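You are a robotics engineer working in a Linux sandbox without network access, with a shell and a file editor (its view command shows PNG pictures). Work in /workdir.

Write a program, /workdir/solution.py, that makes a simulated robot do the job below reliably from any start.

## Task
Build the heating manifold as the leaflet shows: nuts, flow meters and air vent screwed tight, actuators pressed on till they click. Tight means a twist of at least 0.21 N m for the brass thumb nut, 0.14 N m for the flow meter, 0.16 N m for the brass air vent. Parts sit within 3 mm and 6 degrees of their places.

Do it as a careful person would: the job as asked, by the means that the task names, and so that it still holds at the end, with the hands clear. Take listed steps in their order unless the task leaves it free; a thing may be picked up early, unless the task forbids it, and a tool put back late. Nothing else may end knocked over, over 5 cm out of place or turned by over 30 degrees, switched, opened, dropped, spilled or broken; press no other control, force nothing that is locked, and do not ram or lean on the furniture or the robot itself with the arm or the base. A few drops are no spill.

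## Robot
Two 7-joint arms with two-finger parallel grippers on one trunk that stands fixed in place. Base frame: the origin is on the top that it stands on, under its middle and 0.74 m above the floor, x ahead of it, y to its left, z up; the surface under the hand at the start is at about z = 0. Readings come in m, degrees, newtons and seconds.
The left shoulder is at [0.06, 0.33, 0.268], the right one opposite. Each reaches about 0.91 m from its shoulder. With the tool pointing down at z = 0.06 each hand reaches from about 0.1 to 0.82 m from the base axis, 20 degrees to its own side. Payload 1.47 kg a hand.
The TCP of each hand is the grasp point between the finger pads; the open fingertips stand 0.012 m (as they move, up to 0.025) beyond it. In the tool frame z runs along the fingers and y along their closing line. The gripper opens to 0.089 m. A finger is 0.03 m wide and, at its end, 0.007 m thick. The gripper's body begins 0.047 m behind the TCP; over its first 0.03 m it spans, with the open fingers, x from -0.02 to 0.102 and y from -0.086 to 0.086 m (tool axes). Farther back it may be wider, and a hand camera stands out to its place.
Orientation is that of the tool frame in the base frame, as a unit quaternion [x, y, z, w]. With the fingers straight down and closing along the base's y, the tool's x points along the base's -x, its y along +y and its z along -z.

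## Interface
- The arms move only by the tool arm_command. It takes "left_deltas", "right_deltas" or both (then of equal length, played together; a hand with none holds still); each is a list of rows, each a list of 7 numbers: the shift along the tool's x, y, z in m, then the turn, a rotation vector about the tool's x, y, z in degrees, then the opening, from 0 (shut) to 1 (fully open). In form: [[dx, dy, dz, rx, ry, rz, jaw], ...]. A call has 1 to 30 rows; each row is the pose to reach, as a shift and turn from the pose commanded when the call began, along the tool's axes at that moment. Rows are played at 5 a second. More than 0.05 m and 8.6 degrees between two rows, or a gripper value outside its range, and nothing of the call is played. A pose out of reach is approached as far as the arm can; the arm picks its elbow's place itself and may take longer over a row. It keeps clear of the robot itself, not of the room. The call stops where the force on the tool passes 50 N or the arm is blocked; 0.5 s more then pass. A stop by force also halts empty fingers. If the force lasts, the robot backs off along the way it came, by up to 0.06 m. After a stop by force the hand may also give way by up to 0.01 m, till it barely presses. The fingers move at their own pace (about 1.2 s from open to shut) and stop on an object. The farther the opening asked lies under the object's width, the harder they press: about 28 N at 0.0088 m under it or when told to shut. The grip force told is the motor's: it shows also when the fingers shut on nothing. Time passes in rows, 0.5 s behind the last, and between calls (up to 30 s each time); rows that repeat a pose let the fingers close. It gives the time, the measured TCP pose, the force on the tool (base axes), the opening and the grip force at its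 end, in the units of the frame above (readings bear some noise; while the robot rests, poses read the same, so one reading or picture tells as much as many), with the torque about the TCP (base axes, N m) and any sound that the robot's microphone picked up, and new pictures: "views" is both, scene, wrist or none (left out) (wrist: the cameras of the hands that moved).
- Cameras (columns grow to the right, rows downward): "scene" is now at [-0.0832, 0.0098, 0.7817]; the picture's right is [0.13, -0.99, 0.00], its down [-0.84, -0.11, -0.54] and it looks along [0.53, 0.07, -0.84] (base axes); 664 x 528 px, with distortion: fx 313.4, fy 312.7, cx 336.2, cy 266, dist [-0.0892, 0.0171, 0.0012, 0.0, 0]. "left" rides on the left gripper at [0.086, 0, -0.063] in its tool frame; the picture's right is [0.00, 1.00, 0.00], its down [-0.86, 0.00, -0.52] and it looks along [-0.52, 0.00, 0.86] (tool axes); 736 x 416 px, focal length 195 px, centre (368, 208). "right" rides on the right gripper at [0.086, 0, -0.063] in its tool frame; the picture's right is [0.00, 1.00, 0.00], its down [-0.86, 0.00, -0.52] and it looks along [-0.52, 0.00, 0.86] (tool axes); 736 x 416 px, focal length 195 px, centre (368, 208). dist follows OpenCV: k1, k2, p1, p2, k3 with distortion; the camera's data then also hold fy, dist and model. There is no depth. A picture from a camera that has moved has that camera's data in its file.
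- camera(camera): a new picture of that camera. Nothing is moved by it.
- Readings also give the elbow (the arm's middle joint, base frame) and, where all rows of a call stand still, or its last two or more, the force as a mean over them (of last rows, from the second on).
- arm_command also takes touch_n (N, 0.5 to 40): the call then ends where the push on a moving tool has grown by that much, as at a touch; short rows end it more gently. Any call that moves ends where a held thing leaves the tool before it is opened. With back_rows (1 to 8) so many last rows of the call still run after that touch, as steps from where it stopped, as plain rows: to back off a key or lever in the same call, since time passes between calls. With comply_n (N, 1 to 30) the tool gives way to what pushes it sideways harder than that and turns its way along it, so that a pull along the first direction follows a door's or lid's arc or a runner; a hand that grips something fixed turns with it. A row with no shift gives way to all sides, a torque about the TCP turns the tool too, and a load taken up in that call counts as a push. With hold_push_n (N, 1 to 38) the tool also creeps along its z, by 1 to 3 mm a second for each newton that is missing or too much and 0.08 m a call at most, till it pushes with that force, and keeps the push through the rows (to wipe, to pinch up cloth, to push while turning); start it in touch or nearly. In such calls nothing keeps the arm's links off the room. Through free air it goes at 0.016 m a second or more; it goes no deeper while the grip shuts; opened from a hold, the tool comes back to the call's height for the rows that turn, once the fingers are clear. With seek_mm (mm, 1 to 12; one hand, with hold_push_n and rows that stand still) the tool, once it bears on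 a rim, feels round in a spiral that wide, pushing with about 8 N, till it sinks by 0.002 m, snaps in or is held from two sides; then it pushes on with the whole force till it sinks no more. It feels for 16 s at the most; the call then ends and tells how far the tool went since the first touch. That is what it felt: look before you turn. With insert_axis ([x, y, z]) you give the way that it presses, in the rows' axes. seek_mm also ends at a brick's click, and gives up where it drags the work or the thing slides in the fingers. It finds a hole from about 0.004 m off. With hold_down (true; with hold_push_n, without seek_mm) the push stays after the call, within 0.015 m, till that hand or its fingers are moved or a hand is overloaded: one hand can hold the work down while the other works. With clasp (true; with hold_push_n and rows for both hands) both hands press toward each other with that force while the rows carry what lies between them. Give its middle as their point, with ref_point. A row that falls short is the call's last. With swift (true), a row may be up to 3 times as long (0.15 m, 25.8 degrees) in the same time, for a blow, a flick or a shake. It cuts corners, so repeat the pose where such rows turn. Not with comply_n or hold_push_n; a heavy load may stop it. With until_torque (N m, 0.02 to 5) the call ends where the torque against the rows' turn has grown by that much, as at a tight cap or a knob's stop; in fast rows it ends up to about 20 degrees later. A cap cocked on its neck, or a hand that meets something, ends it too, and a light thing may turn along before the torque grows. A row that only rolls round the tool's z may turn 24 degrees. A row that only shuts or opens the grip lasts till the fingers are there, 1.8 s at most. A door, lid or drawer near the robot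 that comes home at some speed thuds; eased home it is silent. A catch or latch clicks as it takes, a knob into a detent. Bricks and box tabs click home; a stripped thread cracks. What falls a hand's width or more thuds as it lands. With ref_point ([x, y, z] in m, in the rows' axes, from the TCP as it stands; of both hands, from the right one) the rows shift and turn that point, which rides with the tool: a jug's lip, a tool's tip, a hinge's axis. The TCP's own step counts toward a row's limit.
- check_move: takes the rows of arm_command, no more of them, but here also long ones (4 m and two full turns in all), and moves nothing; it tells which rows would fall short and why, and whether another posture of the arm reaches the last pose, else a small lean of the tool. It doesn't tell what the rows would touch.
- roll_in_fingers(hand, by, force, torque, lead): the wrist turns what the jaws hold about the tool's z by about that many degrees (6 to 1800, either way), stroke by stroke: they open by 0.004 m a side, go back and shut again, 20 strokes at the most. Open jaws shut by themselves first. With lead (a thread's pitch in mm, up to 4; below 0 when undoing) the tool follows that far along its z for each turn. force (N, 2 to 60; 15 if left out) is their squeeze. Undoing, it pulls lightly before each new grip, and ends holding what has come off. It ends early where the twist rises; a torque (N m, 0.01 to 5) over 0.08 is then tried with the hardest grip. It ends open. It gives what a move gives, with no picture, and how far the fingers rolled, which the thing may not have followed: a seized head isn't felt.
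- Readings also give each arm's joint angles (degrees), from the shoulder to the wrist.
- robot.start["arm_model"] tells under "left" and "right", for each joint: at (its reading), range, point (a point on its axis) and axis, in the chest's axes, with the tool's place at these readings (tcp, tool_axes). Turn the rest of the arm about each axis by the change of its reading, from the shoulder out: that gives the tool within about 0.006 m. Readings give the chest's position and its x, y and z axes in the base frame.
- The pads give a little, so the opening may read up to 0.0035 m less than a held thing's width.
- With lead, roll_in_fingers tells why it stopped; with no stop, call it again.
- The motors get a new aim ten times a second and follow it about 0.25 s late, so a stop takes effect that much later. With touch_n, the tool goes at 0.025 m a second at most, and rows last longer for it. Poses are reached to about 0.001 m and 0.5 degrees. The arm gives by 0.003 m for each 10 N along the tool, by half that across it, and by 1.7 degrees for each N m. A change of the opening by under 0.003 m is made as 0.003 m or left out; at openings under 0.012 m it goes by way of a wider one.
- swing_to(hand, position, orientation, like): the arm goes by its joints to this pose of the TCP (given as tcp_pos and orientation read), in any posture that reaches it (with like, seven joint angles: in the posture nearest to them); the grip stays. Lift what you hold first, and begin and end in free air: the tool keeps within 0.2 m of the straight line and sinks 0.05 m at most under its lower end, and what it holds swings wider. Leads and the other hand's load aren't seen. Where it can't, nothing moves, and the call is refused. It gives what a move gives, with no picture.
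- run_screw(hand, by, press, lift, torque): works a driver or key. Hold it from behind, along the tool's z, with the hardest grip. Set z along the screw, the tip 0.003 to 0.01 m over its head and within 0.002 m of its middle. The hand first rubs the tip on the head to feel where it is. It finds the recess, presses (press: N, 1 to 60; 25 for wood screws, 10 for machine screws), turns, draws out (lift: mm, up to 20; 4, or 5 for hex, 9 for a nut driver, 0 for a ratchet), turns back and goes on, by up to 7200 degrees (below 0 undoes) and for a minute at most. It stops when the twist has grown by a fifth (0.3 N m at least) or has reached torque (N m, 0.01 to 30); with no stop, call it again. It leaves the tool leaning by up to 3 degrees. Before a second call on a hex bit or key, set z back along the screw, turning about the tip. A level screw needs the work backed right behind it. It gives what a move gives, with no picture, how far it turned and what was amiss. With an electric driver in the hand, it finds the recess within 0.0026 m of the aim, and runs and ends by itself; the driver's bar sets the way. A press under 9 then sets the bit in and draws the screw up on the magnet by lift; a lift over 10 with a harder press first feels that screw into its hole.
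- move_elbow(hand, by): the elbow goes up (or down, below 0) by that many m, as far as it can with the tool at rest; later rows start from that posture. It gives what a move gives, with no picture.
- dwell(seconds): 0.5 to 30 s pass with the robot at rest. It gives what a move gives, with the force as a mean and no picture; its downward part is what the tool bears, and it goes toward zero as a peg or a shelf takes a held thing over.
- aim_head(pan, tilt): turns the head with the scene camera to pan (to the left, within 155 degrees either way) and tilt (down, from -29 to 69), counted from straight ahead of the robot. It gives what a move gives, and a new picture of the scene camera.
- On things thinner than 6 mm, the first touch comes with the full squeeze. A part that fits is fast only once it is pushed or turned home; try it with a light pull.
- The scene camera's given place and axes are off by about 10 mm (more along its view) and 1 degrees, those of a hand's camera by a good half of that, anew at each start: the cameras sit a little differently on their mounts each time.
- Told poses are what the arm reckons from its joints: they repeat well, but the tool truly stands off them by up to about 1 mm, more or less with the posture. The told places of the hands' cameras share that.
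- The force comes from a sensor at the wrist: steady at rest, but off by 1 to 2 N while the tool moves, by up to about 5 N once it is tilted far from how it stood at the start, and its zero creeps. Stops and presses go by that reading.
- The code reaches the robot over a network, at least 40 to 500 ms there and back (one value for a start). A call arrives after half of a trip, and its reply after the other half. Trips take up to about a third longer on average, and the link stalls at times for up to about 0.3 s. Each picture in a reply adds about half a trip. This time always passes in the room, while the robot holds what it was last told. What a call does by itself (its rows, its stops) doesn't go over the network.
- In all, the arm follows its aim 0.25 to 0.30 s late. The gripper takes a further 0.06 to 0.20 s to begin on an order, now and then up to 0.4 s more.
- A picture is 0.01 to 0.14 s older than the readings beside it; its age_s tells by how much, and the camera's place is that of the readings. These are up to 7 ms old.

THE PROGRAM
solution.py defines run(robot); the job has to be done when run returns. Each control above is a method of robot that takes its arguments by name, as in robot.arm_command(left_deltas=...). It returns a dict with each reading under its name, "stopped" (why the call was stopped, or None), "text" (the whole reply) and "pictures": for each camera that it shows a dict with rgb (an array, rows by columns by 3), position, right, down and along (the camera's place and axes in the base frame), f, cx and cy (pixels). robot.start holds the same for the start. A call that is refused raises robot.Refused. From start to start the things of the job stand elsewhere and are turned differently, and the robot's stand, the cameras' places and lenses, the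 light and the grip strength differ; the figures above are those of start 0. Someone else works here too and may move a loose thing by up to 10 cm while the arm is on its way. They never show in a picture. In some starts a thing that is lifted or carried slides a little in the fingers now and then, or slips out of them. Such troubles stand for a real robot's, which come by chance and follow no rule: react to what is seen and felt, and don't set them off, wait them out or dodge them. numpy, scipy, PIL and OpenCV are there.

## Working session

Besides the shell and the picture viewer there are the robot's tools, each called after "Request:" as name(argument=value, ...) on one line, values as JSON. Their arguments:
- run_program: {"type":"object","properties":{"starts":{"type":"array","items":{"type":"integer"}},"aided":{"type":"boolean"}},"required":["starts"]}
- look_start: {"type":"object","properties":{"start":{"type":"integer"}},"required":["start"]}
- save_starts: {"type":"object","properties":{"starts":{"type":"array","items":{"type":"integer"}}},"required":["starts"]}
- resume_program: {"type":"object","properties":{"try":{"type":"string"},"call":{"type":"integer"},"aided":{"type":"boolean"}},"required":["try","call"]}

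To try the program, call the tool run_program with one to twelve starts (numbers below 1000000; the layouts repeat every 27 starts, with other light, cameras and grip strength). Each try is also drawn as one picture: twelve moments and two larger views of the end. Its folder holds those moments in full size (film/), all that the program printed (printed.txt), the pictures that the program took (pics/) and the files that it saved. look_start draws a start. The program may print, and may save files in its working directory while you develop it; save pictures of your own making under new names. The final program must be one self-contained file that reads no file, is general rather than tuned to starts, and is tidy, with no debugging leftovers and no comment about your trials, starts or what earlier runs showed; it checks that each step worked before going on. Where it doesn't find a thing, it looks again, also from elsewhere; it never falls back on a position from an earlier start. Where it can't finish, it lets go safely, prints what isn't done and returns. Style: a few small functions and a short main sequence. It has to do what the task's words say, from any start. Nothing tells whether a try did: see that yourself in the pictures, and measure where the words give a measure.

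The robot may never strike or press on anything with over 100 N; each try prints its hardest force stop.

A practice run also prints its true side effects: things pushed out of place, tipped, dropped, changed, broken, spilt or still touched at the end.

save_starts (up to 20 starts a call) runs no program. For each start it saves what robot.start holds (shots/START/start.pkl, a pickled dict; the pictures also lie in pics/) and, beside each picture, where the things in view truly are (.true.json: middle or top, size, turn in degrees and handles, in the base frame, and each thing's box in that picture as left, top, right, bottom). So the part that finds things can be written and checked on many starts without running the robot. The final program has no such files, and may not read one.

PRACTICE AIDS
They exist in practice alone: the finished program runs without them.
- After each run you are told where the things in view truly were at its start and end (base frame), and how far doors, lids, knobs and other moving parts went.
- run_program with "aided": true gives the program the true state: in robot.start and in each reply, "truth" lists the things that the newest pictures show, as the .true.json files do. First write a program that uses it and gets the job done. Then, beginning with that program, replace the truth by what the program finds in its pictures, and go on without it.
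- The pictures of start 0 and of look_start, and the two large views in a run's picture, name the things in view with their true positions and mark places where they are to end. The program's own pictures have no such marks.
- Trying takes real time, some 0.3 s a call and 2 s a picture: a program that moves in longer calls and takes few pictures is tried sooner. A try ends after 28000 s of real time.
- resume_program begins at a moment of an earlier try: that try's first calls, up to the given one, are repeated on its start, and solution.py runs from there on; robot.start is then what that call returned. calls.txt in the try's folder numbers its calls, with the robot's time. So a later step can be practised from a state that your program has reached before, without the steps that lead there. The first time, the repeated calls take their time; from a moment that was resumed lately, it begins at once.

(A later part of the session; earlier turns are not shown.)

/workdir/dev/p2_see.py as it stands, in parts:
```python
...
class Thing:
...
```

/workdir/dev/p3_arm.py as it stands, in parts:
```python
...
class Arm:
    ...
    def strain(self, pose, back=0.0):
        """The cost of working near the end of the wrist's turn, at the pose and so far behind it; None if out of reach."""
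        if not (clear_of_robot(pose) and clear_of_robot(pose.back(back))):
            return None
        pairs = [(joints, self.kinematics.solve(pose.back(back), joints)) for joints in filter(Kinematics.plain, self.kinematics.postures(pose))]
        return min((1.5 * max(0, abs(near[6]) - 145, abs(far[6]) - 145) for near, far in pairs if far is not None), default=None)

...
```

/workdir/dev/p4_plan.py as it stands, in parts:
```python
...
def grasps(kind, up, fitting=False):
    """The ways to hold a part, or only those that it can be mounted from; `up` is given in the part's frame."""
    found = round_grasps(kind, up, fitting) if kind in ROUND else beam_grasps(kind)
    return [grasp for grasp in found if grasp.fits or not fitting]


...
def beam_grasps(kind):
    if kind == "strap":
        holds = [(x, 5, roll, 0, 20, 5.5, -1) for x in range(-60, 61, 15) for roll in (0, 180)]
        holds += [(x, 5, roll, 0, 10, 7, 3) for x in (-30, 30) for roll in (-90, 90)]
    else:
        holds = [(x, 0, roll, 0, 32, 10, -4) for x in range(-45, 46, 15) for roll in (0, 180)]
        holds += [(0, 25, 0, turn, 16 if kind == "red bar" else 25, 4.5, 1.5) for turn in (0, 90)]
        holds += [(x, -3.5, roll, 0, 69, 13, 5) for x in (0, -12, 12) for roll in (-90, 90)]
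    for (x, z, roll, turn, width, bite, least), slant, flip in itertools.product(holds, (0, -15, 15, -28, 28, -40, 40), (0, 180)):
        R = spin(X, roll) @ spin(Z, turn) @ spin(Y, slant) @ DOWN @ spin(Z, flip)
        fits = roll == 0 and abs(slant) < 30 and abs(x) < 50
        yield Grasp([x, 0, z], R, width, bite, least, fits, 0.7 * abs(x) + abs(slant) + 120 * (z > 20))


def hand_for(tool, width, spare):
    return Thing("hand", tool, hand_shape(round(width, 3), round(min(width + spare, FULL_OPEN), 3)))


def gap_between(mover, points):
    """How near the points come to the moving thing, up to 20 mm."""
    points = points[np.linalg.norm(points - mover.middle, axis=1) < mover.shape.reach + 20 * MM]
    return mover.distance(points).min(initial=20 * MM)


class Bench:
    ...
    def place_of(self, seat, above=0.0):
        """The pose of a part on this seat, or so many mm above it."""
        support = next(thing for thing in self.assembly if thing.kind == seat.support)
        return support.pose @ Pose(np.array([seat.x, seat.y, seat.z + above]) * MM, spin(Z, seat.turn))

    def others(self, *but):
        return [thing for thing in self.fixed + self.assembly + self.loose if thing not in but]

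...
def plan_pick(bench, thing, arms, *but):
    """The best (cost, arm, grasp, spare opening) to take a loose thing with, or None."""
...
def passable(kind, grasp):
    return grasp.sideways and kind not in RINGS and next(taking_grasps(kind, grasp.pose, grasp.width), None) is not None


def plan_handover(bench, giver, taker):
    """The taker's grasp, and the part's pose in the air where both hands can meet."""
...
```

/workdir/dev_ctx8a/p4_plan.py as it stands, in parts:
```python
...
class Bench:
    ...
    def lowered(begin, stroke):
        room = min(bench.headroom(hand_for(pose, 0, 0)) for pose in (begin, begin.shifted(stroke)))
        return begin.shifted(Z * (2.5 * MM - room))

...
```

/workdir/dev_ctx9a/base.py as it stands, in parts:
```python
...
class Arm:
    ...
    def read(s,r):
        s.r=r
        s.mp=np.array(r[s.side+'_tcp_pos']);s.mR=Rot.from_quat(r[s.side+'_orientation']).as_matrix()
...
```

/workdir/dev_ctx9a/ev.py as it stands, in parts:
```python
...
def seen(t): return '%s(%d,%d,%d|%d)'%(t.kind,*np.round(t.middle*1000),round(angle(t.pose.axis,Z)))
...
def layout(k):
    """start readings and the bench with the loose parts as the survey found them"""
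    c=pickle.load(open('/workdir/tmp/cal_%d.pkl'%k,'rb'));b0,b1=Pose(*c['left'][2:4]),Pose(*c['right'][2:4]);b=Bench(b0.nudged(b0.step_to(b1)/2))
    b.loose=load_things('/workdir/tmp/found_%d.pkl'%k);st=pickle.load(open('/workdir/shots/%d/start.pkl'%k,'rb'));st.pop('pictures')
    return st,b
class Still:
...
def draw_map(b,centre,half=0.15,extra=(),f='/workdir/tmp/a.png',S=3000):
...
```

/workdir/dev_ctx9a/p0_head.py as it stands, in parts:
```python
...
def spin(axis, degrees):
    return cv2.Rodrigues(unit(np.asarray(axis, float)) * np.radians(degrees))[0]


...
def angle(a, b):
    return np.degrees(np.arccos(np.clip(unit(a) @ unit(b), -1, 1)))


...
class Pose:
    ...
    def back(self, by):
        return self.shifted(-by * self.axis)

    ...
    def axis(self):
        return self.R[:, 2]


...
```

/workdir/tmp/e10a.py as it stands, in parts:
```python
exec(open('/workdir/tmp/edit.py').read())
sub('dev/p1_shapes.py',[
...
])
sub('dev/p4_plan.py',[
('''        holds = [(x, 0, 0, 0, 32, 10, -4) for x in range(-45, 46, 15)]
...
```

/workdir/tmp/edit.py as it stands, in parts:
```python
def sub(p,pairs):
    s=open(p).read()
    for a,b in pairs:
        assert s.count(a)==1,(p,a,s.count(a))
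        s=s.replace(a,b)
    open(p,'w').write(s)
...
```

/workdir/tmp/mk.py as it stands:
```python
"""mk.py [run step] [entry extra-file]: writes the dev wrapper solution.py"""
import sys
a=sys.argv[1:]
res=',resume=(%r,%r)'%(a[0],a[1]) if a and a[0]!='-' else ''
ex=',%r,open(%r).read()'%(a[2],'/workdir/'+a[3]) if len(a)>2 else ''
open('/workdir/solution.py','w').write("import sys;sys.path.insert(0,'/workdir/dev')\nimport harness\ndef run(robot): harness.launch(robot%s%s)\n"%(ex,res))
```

```bash
cd /workdir; export OMP_NUM_THREADS=1 OPENBLAS_NUM_THREADS=1; cat > tmp/d2.py <<'E'
exec(open('/workdir/dev/ev.py').read())
ims=[]
for k,kind in((3,'blue bar'),(5,'red bar'),(17,'blue bar')):
    st,b=layout(k);t=next(t for t in b.loose if t.kind==kind)
    arms=[Arm(Still(st),s) for s in('left','right')]
    for x in b.loose:
        if x.kind in BARS:
            pl=plan_pick(b,x,arms);print(k,seen(x),pl and (round(pl[0]),pl[1].side,(pl[2].pose.p*1000).round(),pl[2].pose.axis.round(2),pl[2].width,pl[2].leeway,pl[3]))
    pl=plan_pick(b,t,arms)
    ims.append(draw_map(b,t.middle,0.2,[hand_for(t.pose@pl[2].pose,pl[2].width,pl[3])] if 0 else [],S=1300))
cv2.imwrite('/workdir/tmp/a.png',np.hstack(ims))
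E
python3 tmp/d2.py; for r in 023_start138 025_start165 023_start140 025_start167 027_start194; do echo $r; grep -e "take .* bar" -e "bar slipped" -e "down .* bar" -e "pass .* bar" -e "push .* bar" runs/$r/notes.txt | cut -c1-150 | head; done
```

```text
3 blue bar(259,223,30|86) (445, 'left', array([ -0., -13.,  41.]), array([ 0.  ,  0.64, -0.77]), 0.025, 0.003, 0.009)
3 red bar(420,463,46|0) (3, 'left', array([ 0.,  0., 15.]), array([ 0.,  0., -1.]), 0.032, 0.014, 0.016)
5 blue bar(408,295,50|1) (13, 'left', array([ 0.,  0., 15.]), array([ 0.,  0., -1.]), 0.032, 0.014, 0.016)
5 red bar(385,506,22|96) (88, 'left', array([ 0.,  6., -3.]), array([ 0., -1., -0.]), 0.069, 0.008, 0.016)
17 blue bar(408,246,49|1) (127, 'left', array([ 0.,  0., 45.]), array([ 0.,  0., -1.]), 0.025, 0.003, 0.016)
17 red bar(434,286,46|4) (130, 'left', array([ 0.,  0., 45.]), array([ 0.,  0., -1.]), 0.016, 0.003, 0.016)
023_start138
[57 164s] take red bar(421,463,47|0){0.5,0.1,0.4|0} left tilt 0 cost 0 fits 1 spare 16
[77 197s] take blue bar(260,223,30|84){-0.6,-1.0,-0.3|-2} left tilt 6 cost 126 fits 0 spare 16
[89 221s] pass blue bar(272,2,132|45){-0.2,-0.6,-1.4|-1} -> blue bar(273,1,132|45){-0.7,0.0,-0.6|-1} [1.84,0.38]
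025_start165
[83 235s] take blue bar(260,221,29|83){-0.6,0.9,0.7|-1} left tilt 43 cost 348 fits 0 spare 9
[89 252s] TROUBLE the blue bar slipped
[110 289s] take blue bar(250,176,38|89){-0.3,0.8,1.1|1} left tilt 3 cost 73 fits 0 spare 16
[124 316s] pass blue bar(247,6,127|47){-0.3,1.1,-0.0|1} -> blue bar(248,6,128|47){-0.5,1.0,-0.5|1} [1.76,0.38]
[150 362s] take red bar(421,462,47|0){0.0,1.0,0.3|0} left tilt 0 cost 0 fits 1 spare 16
023_start140
[55 185s] take blue bar(409,295,51|0){-0.6,-0.1,-0.1|0} left tilt 0 cost 1 fits 1 spare 16
[75 223s] take red bar(385,506,24|96){0.4,-0.1,-1.5|0} left tilt 6 cost 77 fits 0 spare 16
[87 253s] pass red bar(312,6,149|54){0.2,-1.8,0.0|-1} -> red bar(313,5,149|53){-0.8,-0.7,0.1|0} [1.7,0.35]
025_start167
[61 188s] take blue bar(410,295,52|0){-2.1,0.3,-1.2|0} left tilt 0 cost 0 fits 1 spare 16
[66 201s] TROUBLE the blue bar slipped
[78 220s] take blue bar(411,293,52|0){-1.9,0.4,-1.3|0} left tilt 0 cost 0 fits 1 spare 16
[101 260s] take red bar(386,506,23|95){-1.0,0.2,-1.4|1} left tilt 5 cost 76 fits 0 spare 16
[115 290s] pass red bar(311,6,149|54){-2.5,-3.9,-5.4|0} -> red bar(310,2,144|54){-1.0,0.1,-0.3|0} [1.62,0.36]
027_start194
[61 205s] take blue bar(409,296,52|5){-0.5,-1.2,-0.9|-5} left tilt 5 cost 5 fits 1 spare 16
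[84 252s] take red bar(385,506,23|96){0.3,-0.2,-1.2|0} left tilt 6 cost 77 fits 0 spare 16
[98 285s] pass red bar(312,5,149|54){0.2,-0.3,-0.6|-1} -> red bar(315,5,150|53){-3.0,0.5,-2.4|0} [1.32,0.34]
[128 354s] take red bar(454,52,62|4){-0.5,0.7,-1.1|-4} left tilt 4 cost 5 fits 1 spare 16
```

View /workdir/tmp/a.png

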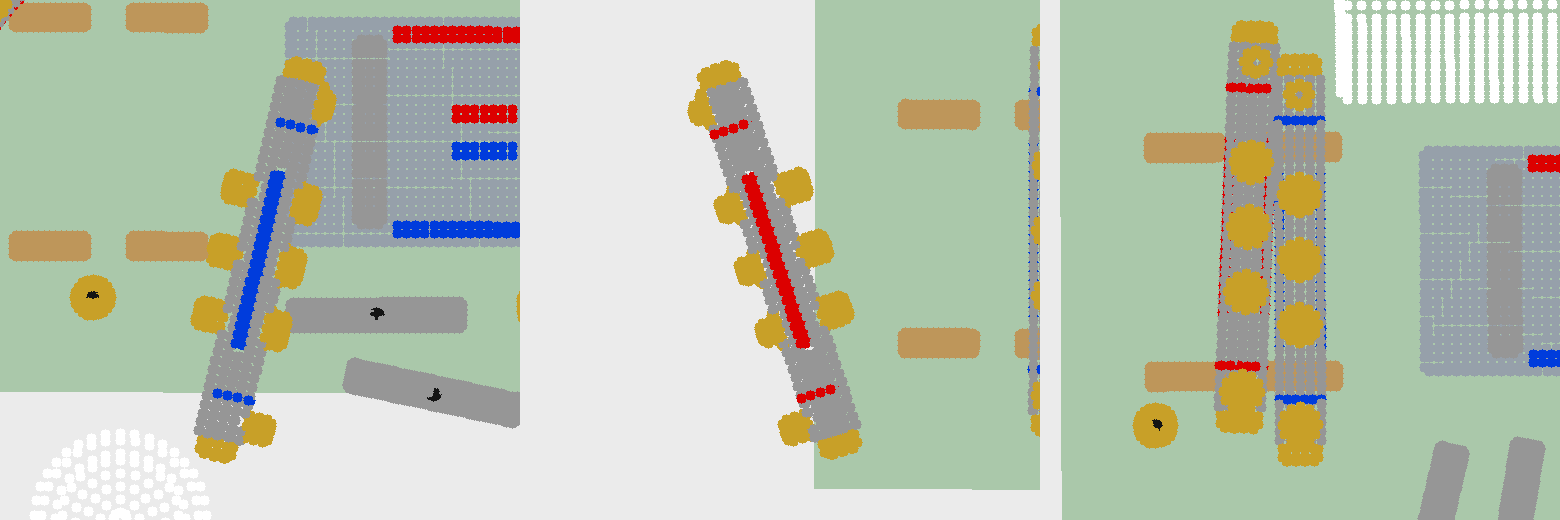

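```bash
cd /workdir; export OMP_NUM_THREADS=1 OPENBLAS_NUM_THREADS=1; cat > tmp/d2.py <<'E'
exec(open('/workdir/dev/ev.py').read())
st,b=layout(3);t=next(t for t in b.loose if t.kind=='blue bar')
arms=[Arm(Still(st),s) for s in('left','right')]
for g in grasps(t.kind,t.pose.R[2]):
    tool=t.pose@g.pose
    if g.width>.06 and angle(tool.axis,-Z)<46 and tool.R[0,0]<0:
        out=[]
        for sh in (0,.004,.008):
          for spare in(.009,.004):
            h=hand_for(tool.back(sh),g.width,spare)
            gs=sorted((round(gap_between(h,o.corners)*1000,1),o.kind[:4]) for o in b.others(t))[:1]
            out.append(gs[0])
        print((g.pose.p*1000).round(),round(angle(tool.axis,-Z)),out,arms[0].strain(tool,.07))
E
python3 tmp/d2.py; diff <(grep -n -A3 "def fixtures_shape" runs/023_start138/src.py) <(grep -n -A3 "def fixtures_shape" dev/p1_shapes.py); grep -n -A3 "def crowding" runs/023_start138/src.py; grep -n "69" runs/023_start138/src.py | head -3; python3 tmp/cl.py 023_start138 77 84 | cut -c1-200
```

```text
[ 0. -6. -3.] 5 [(np.float64(-7.8), 'fixt'), (np.float64(-6.8), 'fixt'), (np.float64(-5.7), 'fixt'), (np.float64(-4.0), 'fixt'), (np.float64(-5.6), 'fixt'), (np.float64(-3.6), 'fixt')] None
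[-1. -6. -3.] 15 [(np.float64(-8.2), 'fixt'), (np.float64(-6.8), 'fixt'), (np.float64(-5.6), 'fixt'), (np.float64(-5.0), 'fixt'), (np.float64(-5.5), 'fixt'), (np.float64(-3.9), 'fixt')] None
[ 1. -6. -3.] 17 [(np.float64(-8.0), 'fixt'), (np.float64(-6.8), 'fixt'), (np.float64(-5.9), 'fixt'), (np.float64(-5.5), 'fixt'), (np.float64(-5.6), 'fixt'), (np.float64(-3.4), 'fixt')] None
[-3. -5. -3.] 27 [(np.float64(-8.2), 'fixt'), (np.float64(-6.7), 'fixt'), (np.float64(-6.3), 'fixt'), (np.float64(-5.7), 'fixt'), (np.float64(-5.6), 'fixt'), (np.float64(-3.9), 'fixt')] None
[ 3. -5. -3.] 29 [(np.float64(-7.8), 'fixt'), (np.float64(-6.7), 'fixt'), (np.float64(-6.9), 'fixt'), (np.float64(-6.4), 'fixt'), (np.float64(-5.7), 'fixt'), (np.float64(-3.4), 'fixt')] None
[-4. -4. -3.] 39 [(np.float64(-8.2), 'fixt'), (np.float64(-6.4), 'fixt'), (np.float64(-6.4), 'fixt'), (np.float64(-5.7), 'fixt'), (np.float64(-5.6), 'fixt'), (np.float64(-3.9), 'fixt')] None
[ 4. -4. -3.] 41 [(np.float64(-8.5), 'robo'), (np.float64(-8.5), 'robo'), (np.float64(-11.4), 'robo'), (np.float64(-11.4), 'robo'), (np.float64(-14.1), 'robo'), (np.float64(-14.1), 'robo')] None
[-12.  -6.  -3.] 5 [(np.float64(-7.6), 'fixt'), (np.float64(-6.4), 'fixt'), (np.float64(-3.8), 'fixt'), (np.float64(-3.8), 'fixt'), (np.float64(-3.7), 'fixt'), (np.float64(-1.5), 'fixt')] None
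[-13.  -6.  -3.] 15 [(np.float64(-6.3), 'fixt'), (np.float64(-5.7), 'fixt'), (np.float64(-3.7), 'fixt'), (np.float64(-2.3), 'fixt'), (np.float64(-3.9), 'fixt'), (np.float64(-1.5), 'fixt')] None
[-11.  -6.  -3.] 17 [(np.float64(-8.2), 'fixt'), (np.float64(-6.5), 'fixt'), (np.float64(-6.1), 'fixt'), (np.float64(-5.9), 'fixt'), (np.float64(-3.7), 'fixt'), (np.float64(-3.1), 'fixt')] None
[-15.  -5.  -3.] 27 [(np.float64(-4.7), 'fixt'), (np.float64(-4.0), 'fixt'), (np.float64(-3.7), 'fixt'), (np.float64(-1.8), 'fixt'), (np.float64(-3.4), 'fixt'), (np.float64(-1.5), 'fixt')] None
[-9. -5. -3.] 29 [(np.float64(-8.2), 'fixt'), (np.float64(-6.8), 'fixt'), (np.float64(-7.1), 'fixt'), (np.float64(-6.8), 'fixt'), (np.float64(-5.6), 'fixt'), (np.float64(-5.6), 'fixt')] None
[-16.  -4.  -3.] 39 [(np.float64(-3.7), 'fixt'), (np.float64(-2.9), 'fixt'), (np.float64(-3.7), 'fixt'), (np.float64(-1.8), 'fixt'), (np.float64(-3.4), 'fixt'), (np.float64(-1.5), 'fixt')] None
[-8. -4. -3.] 41 [(np.float64(-8.2), 'fixt'), (np.float64(-6.8), 'fixt'), (np.float64(-8.0), 'fixt'), (np.float64(-6.8), 'fixt'), (np.float64(-7.0), 'robo'), (np.float64(-7.0), 'robo')] None
[12. -6. -3.] 5 [(np.float64(-7.6), 'fixt'), (np.float64(-6.5), 'fixt'), (np.float64(-5.7), 'fixt'), (np.float64(-4.0), 'fixt'), (np.float64(-5.6), 'fixt'), (np.float64(-3.6), 'fixt')] None
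[11. -6. -3.] 15 [(np.float64(-7.7), 'fixt'), (np.float64(-6.6), 'fixt'), (np.float64(-6.0), 'fixt'), (np.float64(-5.7), 'fixt'), (np.float64(-5.6), 'fixt'), (np.float64(-3.6), 'fixt')] None
[13. -6. -3.] 17 [(np.float64(-6.8), 'fixt'), (np.float64(-6.4), 'fixt'), (np.float64(-5.7), 'fixt'), (np.float64(-3.4), 'fixt'), (np.float64(-5.4), 'fixt'), (np.float64(-3.6), 'fixt')] None
[ 9. -5. -3.] 27 [(np.float64(-8.0), 'fixt'), (np.float64(-6.8), 'fixt'), (np.float64(-7.4), 'fixt'), (np.float64(-6.8), 'fixt'), (np.float64(-5.7), 'fixt'), (np.float64(-5.4), 'fixt')] None
[15. -5. -3.] 29 [(np.float64(-5.5), 'fixt'), (np.float64(-4.7), 'fixt'), (np.float64(-5.7), 'fixt'), (np.float64(-3.4), 'fixt'), (np.float64(-5.6), 'fixt'), (np.float64(-3.9), 'fixt')] None
[ 8. -4. -3.] 39 [(np.float64(-8.0), 'fixt'), (np.float64(-6.9), 'fixt'), (np.float64(-8.0), 'fixt'), (np.float64(-6.8), 'fixt'), (np.float64(-7.5), 'fixt'), (np.float64(-6.4), 'fixt')] None
[16. -4. -3.] 41 [(np.float64(-16.9), 'robo'), (np.float64(-16.9), 'robo'), (np.float64(-19.1), 'robo'), (np.float64(-19.1), 'robo'), (np.float64(-19.8), 'robo'), (np.float64(-19.8), 'robo')] None
1,4c1,4
< 296:def fixtures_shape():
< 297-    """What is fixed to the bench around the base: rests for the bars, pegs for the thermometers, and a label."""
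< 298-    rests = [Block("wood", (x - 8, x + 8), (y - 28, y + 28), (-6, 20)) for x in (-88, 88) for y in (244, 334)]
< 299-    pegs = [Round("wood", -6, 20, 11, x=70, y=y) for y in (-292, -362)]
---
> 210:def fixtures_shape():
> 211-    """What is fixed to the bench around the base: rests for the bars, pegs for the thermometers, and a label."""
> 212-    rests = [Block("wood", (x - 8, x + 8), (y - 28, y + 28), (-6, 20)) for x in (-88, 88) for y in (244, 334)]
> 213-    pegs = [Round("wood", -6, 20, 11, x=70, y=y) for y in (-292, -362)]
1120:def crowding(gap):
1121-    """The cost of passing this near to something; None where it would be pushed hard."""
1122-    return None if gap < -1.5 * MM else 2.2 * max(0.0, 6 - gap / MM) ** 2
1123-
270:        pieces += [Block(colour, (69 * s, 81 * s), (-70, 70), (0.2, 0.2)), Block(colour, (7 * s, 21 * s), (-25, 25), (0.2, 0.2)),
1033:            if low <= slant <= high and not (flip and slant in (0, 180)) and (R[:, 2] @ up < -0.69 or fitting):
1049:        holds += [(x, -3.5, roll, 0, 69, 10, 5) for x in (0, -25, 25) for roll in (-90, 90)]
77 came camera=left 
78 arm_ left_de=5 [283.7, 227.9, 94.1] tilt6 F [0.3, 0.2, -0.6] w84.7 j [34, -38, -17, 174, -8, 40, 12] 
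79 arm_ left_de=15 touch_n=7 [284.6, 221.2, 39.0] tilt6 F [0.2, 0.4, -0.7] w84.7 j [38, -21, -20, 176, -4, 21, 10] 
80 arm_ left_de=1 [284.5, 221.2, 39.3] tilt7 F [-0.4, 0.0, 0.3] w67.5 j [38, -21, -20, 176, -4, 21, 10] 
81 arm_ left_de=4 [284.5, 221.5, 49.8] tilt6 F [0.5, 0.1, -8.8] w67.5 j [37, -24, -19, 176, -5, 25, 11] 
82 arm_ left_de=4 [283.4, 226.5, 109.3] tilt6 F [-0.8, 2.1, -7.5] w67.1 j [34, -41, -17, 172, -8, 45, 14] 
83 came camera=left 
84 arm_ left_de=15 [297.7, 9.4, 136.0] tilt45 F [-1.2, 1.4, -5.4] w67.1 j [108, -32, -60, 161, 61, 4, -17] 
```

```bash
cd /workdir; export OMP_NUM_THREADS=1 OPENBLAS_NUM_THREADS=1; python3 - <<'E'
exec(open('/workdir/tmp/edit.py').read())
sub('dev/p4_plan.py',[('for x in (0, -12, 12) for roll in (-90, 90)]','for x in (0, -12, 12, -25, 25) for roll in (-90, 90)]')])
E
cat > tmp/d2.py <<'E'
exec(open('/workdir/dev/ev.py').read())
st,b=layout(3);t=next(t for t in b.loose if t.kind=='blue bar')
arms=[Arm(Still(st),s) for s in('left','right')]
for aa in([arms[0]],[arms[1]]):
    pl=plan_pick(b,t,aa);print(pl and (round(pl[0]),pl[1].side,(pl[2].pose.p*1000).round(),pl[2].pose.axis.round(2),pl[2].width,pl[2].leeway,pl[3]))
# tumbled bars: plan pick + handover
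for k,place,z in((0,(0.25,0.05),None),(0,(0.41,0.29),.035),(0,'seat',None)):
  for roll in (45,90,127,135,150,180):
    st,b=layout(k);b.loose=[];arms=[Arm(Still(st),s) for s in('left','right')]
    if place=='seat': t=Thing('blue bar',b.place_of(LEAFLET[0][1],0 if roll in(90,180) else 7)@Pose(R=spin(X,roll)))
    else:
        t=lowered(Thing('blue bar',Pose([*place,0],spin(Z,90*(z is None))@spin(X,roll))),b.ground)
        if z: t=t.at(Pose([*t.pose.p[:2],max(t.pose.p[2],z+.016+.004*(roll%90>0))],t.pose.R))
    b.loose=[t];pl=plan_pick(b,t,arms);msg=''
    if pl:
        a=pl[1];g=pl[2];a.held=t.at(g.pose.inv());a.grasp=g;a.width=g.width
        if not g.fits:
            try:
                gr,pose=plan_handover(b,a,arms[a is arms[0]]);msg='hand over at %s giver tilt %.0f taker tilt %.0f grasp %s bar x %s'%((pose.p*1000).round(),angle((pose@g.pose).axis,-Z),angle((pose@gr.pose).axis,-Z),(gr.pose.p*1000).round(),pose.R[:,0].round(1))
            except Trouble as e: msg=str(e)
    print(place,roll,pl and (round(pl[0]),pl[1].side,(pl[2].pose.p*1000).round().tolist(),round(angle((t.pose@pl[2].pose).axis,-Z)),pl[2].width,pl[2].fits,passable(t.kind,pl[2])),msg)
E
python3 tmp/d2.py
```

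```text
(140, 'left', array([-25.,  -6.,  -3.]), array([ 0.,  1., -0.]), 0.069, 0.008, 0.016)
(156, 'right', array([-25.,  -6.,  -3.]), array([ 0.,  1., -0.]), 0.069, 0.008, 0.016)
(0.25, 0.05) 45 (52, 'left', [0.0, 0.0, 15.0], 45, 0.032, True, np.False_) 
(0.25, 0.05) 90 (76, 'left', [0.0, 6.0, -3.0], 0, 0.069, False, True) hand over at [308.   6. 127.] giver tilt 45 taker tilt 45 grasp [49.  0. 14.] bar x [ 1.  -0.2  0.2]
(0.25, 0.05) 127 (176, 'left', [5.0, -0.0, -18.0], 54, 0.032, False, True) hand over at [270.   1. 233.] giver tilt 83 taker tilt 83 grasp [-45.   0.  15.] bar x [0.  0.1 1. ]
(0.25, 0.05) 135 (143, 'left', [30.0, -0.0, -15.0], 45, 0.032, False, True) hand over at [270.  -0. 237.] giver tilt 90 taker tilt 90 grasp [-15.   0.  15.] bar x [0. 0. 1.]
(0.25, 0.05) 150 (107, 'left', [0.0, -0.0, -15.0], 30, 0.032, False, True) hand over at [270.  -0. 256.] giver tilt 90 taker tilt 90 grasp [-45.   0.  15.] bar x [0. 0. 1.]
(0.25, 0.05) 180 (76, 'left', [0.0, -0.0, -15.0], 0, 0.032, False, True) hand over at [270.  -0. 259.] giver tilt 90 taker tilt 90 grasp [-45.   0.  15.] bar x [0. 0. 1.]
(0.41, 0.29) 45 (48, 'left', [0.0, 0.0, 15.0], 45, 0.032, True, np.False_) 
(0.41, 0.29) 90 (83, 'left', [0.0, 6.0, -3.0], 0, 0.069, False, True) hand over at [248.   6. 121.] giver tilt 45 taker tilt 45 grasp [49.  0. 14.] bar x [ 1.  -0.2  0.2]
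(0.41, 0.29) 127 (110, 'left', [0.0, 6.0, -3.0], 37, 0.069, False, True) hand over at [308.   6. 127.] giver tilt 45 taker tilt 45 grasp [49.  0. 14.] bar x [ 1.  -0.2  0.2]
(0.41, 0.29) 135 (118, 'left', [0.0, -0.0, -15.0], 45, 0.032, False, True) hand over at [270.  -0. 190.] giver tilt 90 taker tilt 90 grasp [-45.   0.  15.] bar x [0. 0. 1.]
(0.41, 0.29) 150 (102, 'left', [0.0, -0.0, -15.0], 30, 0.032, False, True) hand over at [270.  -0. 190.] giver tilt 90 taker tilt 90 grasp [-45.   0.  15.] bar x [0. 0. 1.]
(0.41, 0.29) 180 (83, 'left', [0.0, -0.0, -15.0], 0, 0.032, False, True) hand over at [330.  -0. 237.] giver tilt 90 taker tilt 90 grasp [-45.   0.  15.] bar x [ 0.  0. -1.]
seat 45 (52, 'left', [0.0, 0.0, 15.0], 45, 0.032, True, np.False_) 
seat 90 (76, 'left', [0.0, 6.0, -3.0], 0, 0.069, False, True) hand over at [248.   6. 121.] giver tilt 45 taker tilt 45 grasp [49.  0. 14.] bar x [ 1.  -0.2  0.2]
seat 127 (114, 'left', [0.0, 6.0, -3.0], 37, 0.069, False, True) hand over at [248.   6. 121.] giver tilt 45 taker tilt 45 grasp [49.  0. 14.] bar x [ 1.  -0.2  0.2]
seat 135 (122, 'left', [0.0, 6.0, -3.0], 45, 0.069, False, True) hand over at [248.   6. 121.] giver tilt 45 taker tilt 45 grasp [49.  0. 14.] bar x [ 1.  -0.2  0.2]
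seat 150 (107, 'left', [0.0, -0.0, -15.0], 30, 0.032, False, True) hand over at [330.  -0. 268.] giver tilt 90 taker tilt 90 grasp [-45.   0.  15.] bar x [ 0.  0. -1.]
seat 180 (76, 'left', [0.0, -0.0, -15.0], 0, 0.032, False, True) hand over at [330.  -0. 274.] giver tilt 90 taker tilt 90 grasp [-45.   0.  15.] bar x [ 0.  0. -1.]
```

```bash
cd /workdir; export OMP_NUM_THREADS=1 OPENBLAS_NUM_THREADS=1; timeout 575 python3 tmp/dry.py 5 17 26 12 0 18 21 23 24 15 2>&1 | cut -c1-200 | grep -v "laid down"
```

```text
L5 cpu 105 sim 1849 calls 562 The manifold is built.
L17 cpu 71 sim 1780 calls 545 The manifold is built.
L26 cpu 61 sim 1826 calls 558 The manifold is built.
L12 cpu 87 sim 1984 calls 618 The manifold is built.
L0 cpu 62 sim 1864 calls 572 The manifold is built.
L18 cpu 66 sim 1882 calls 584 The manifold is built.
L21 cpu 97 sim 1880 calls 582 The manifold is built.
L23 cpu 69 sim 1847 calls 566 The manifold is built.
L24 cpu 58 sim 1861 calls 568 The manifold is built.
  ELBOW right [  75.  -31.  -65.  120.  -29.   75. -159.]
  JUMP right ['use', 'park'] [  75.  -31.  -65.  120.  -29.   75. -159.] [  17.  -12.  -18.  117.   -3.   74. -173.]
L15 cpu 74 sim 1817 calls 558 The manifold is built.
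```

```bash
cd /workdir; cp -r dev dev_ctx10a; python3 tmp/mk.py; cat solution.py
```

```text
import sys;sys.path.insert(0,'/workdir/dev')
import harness
def run(robot): harness.launch(robot)
```

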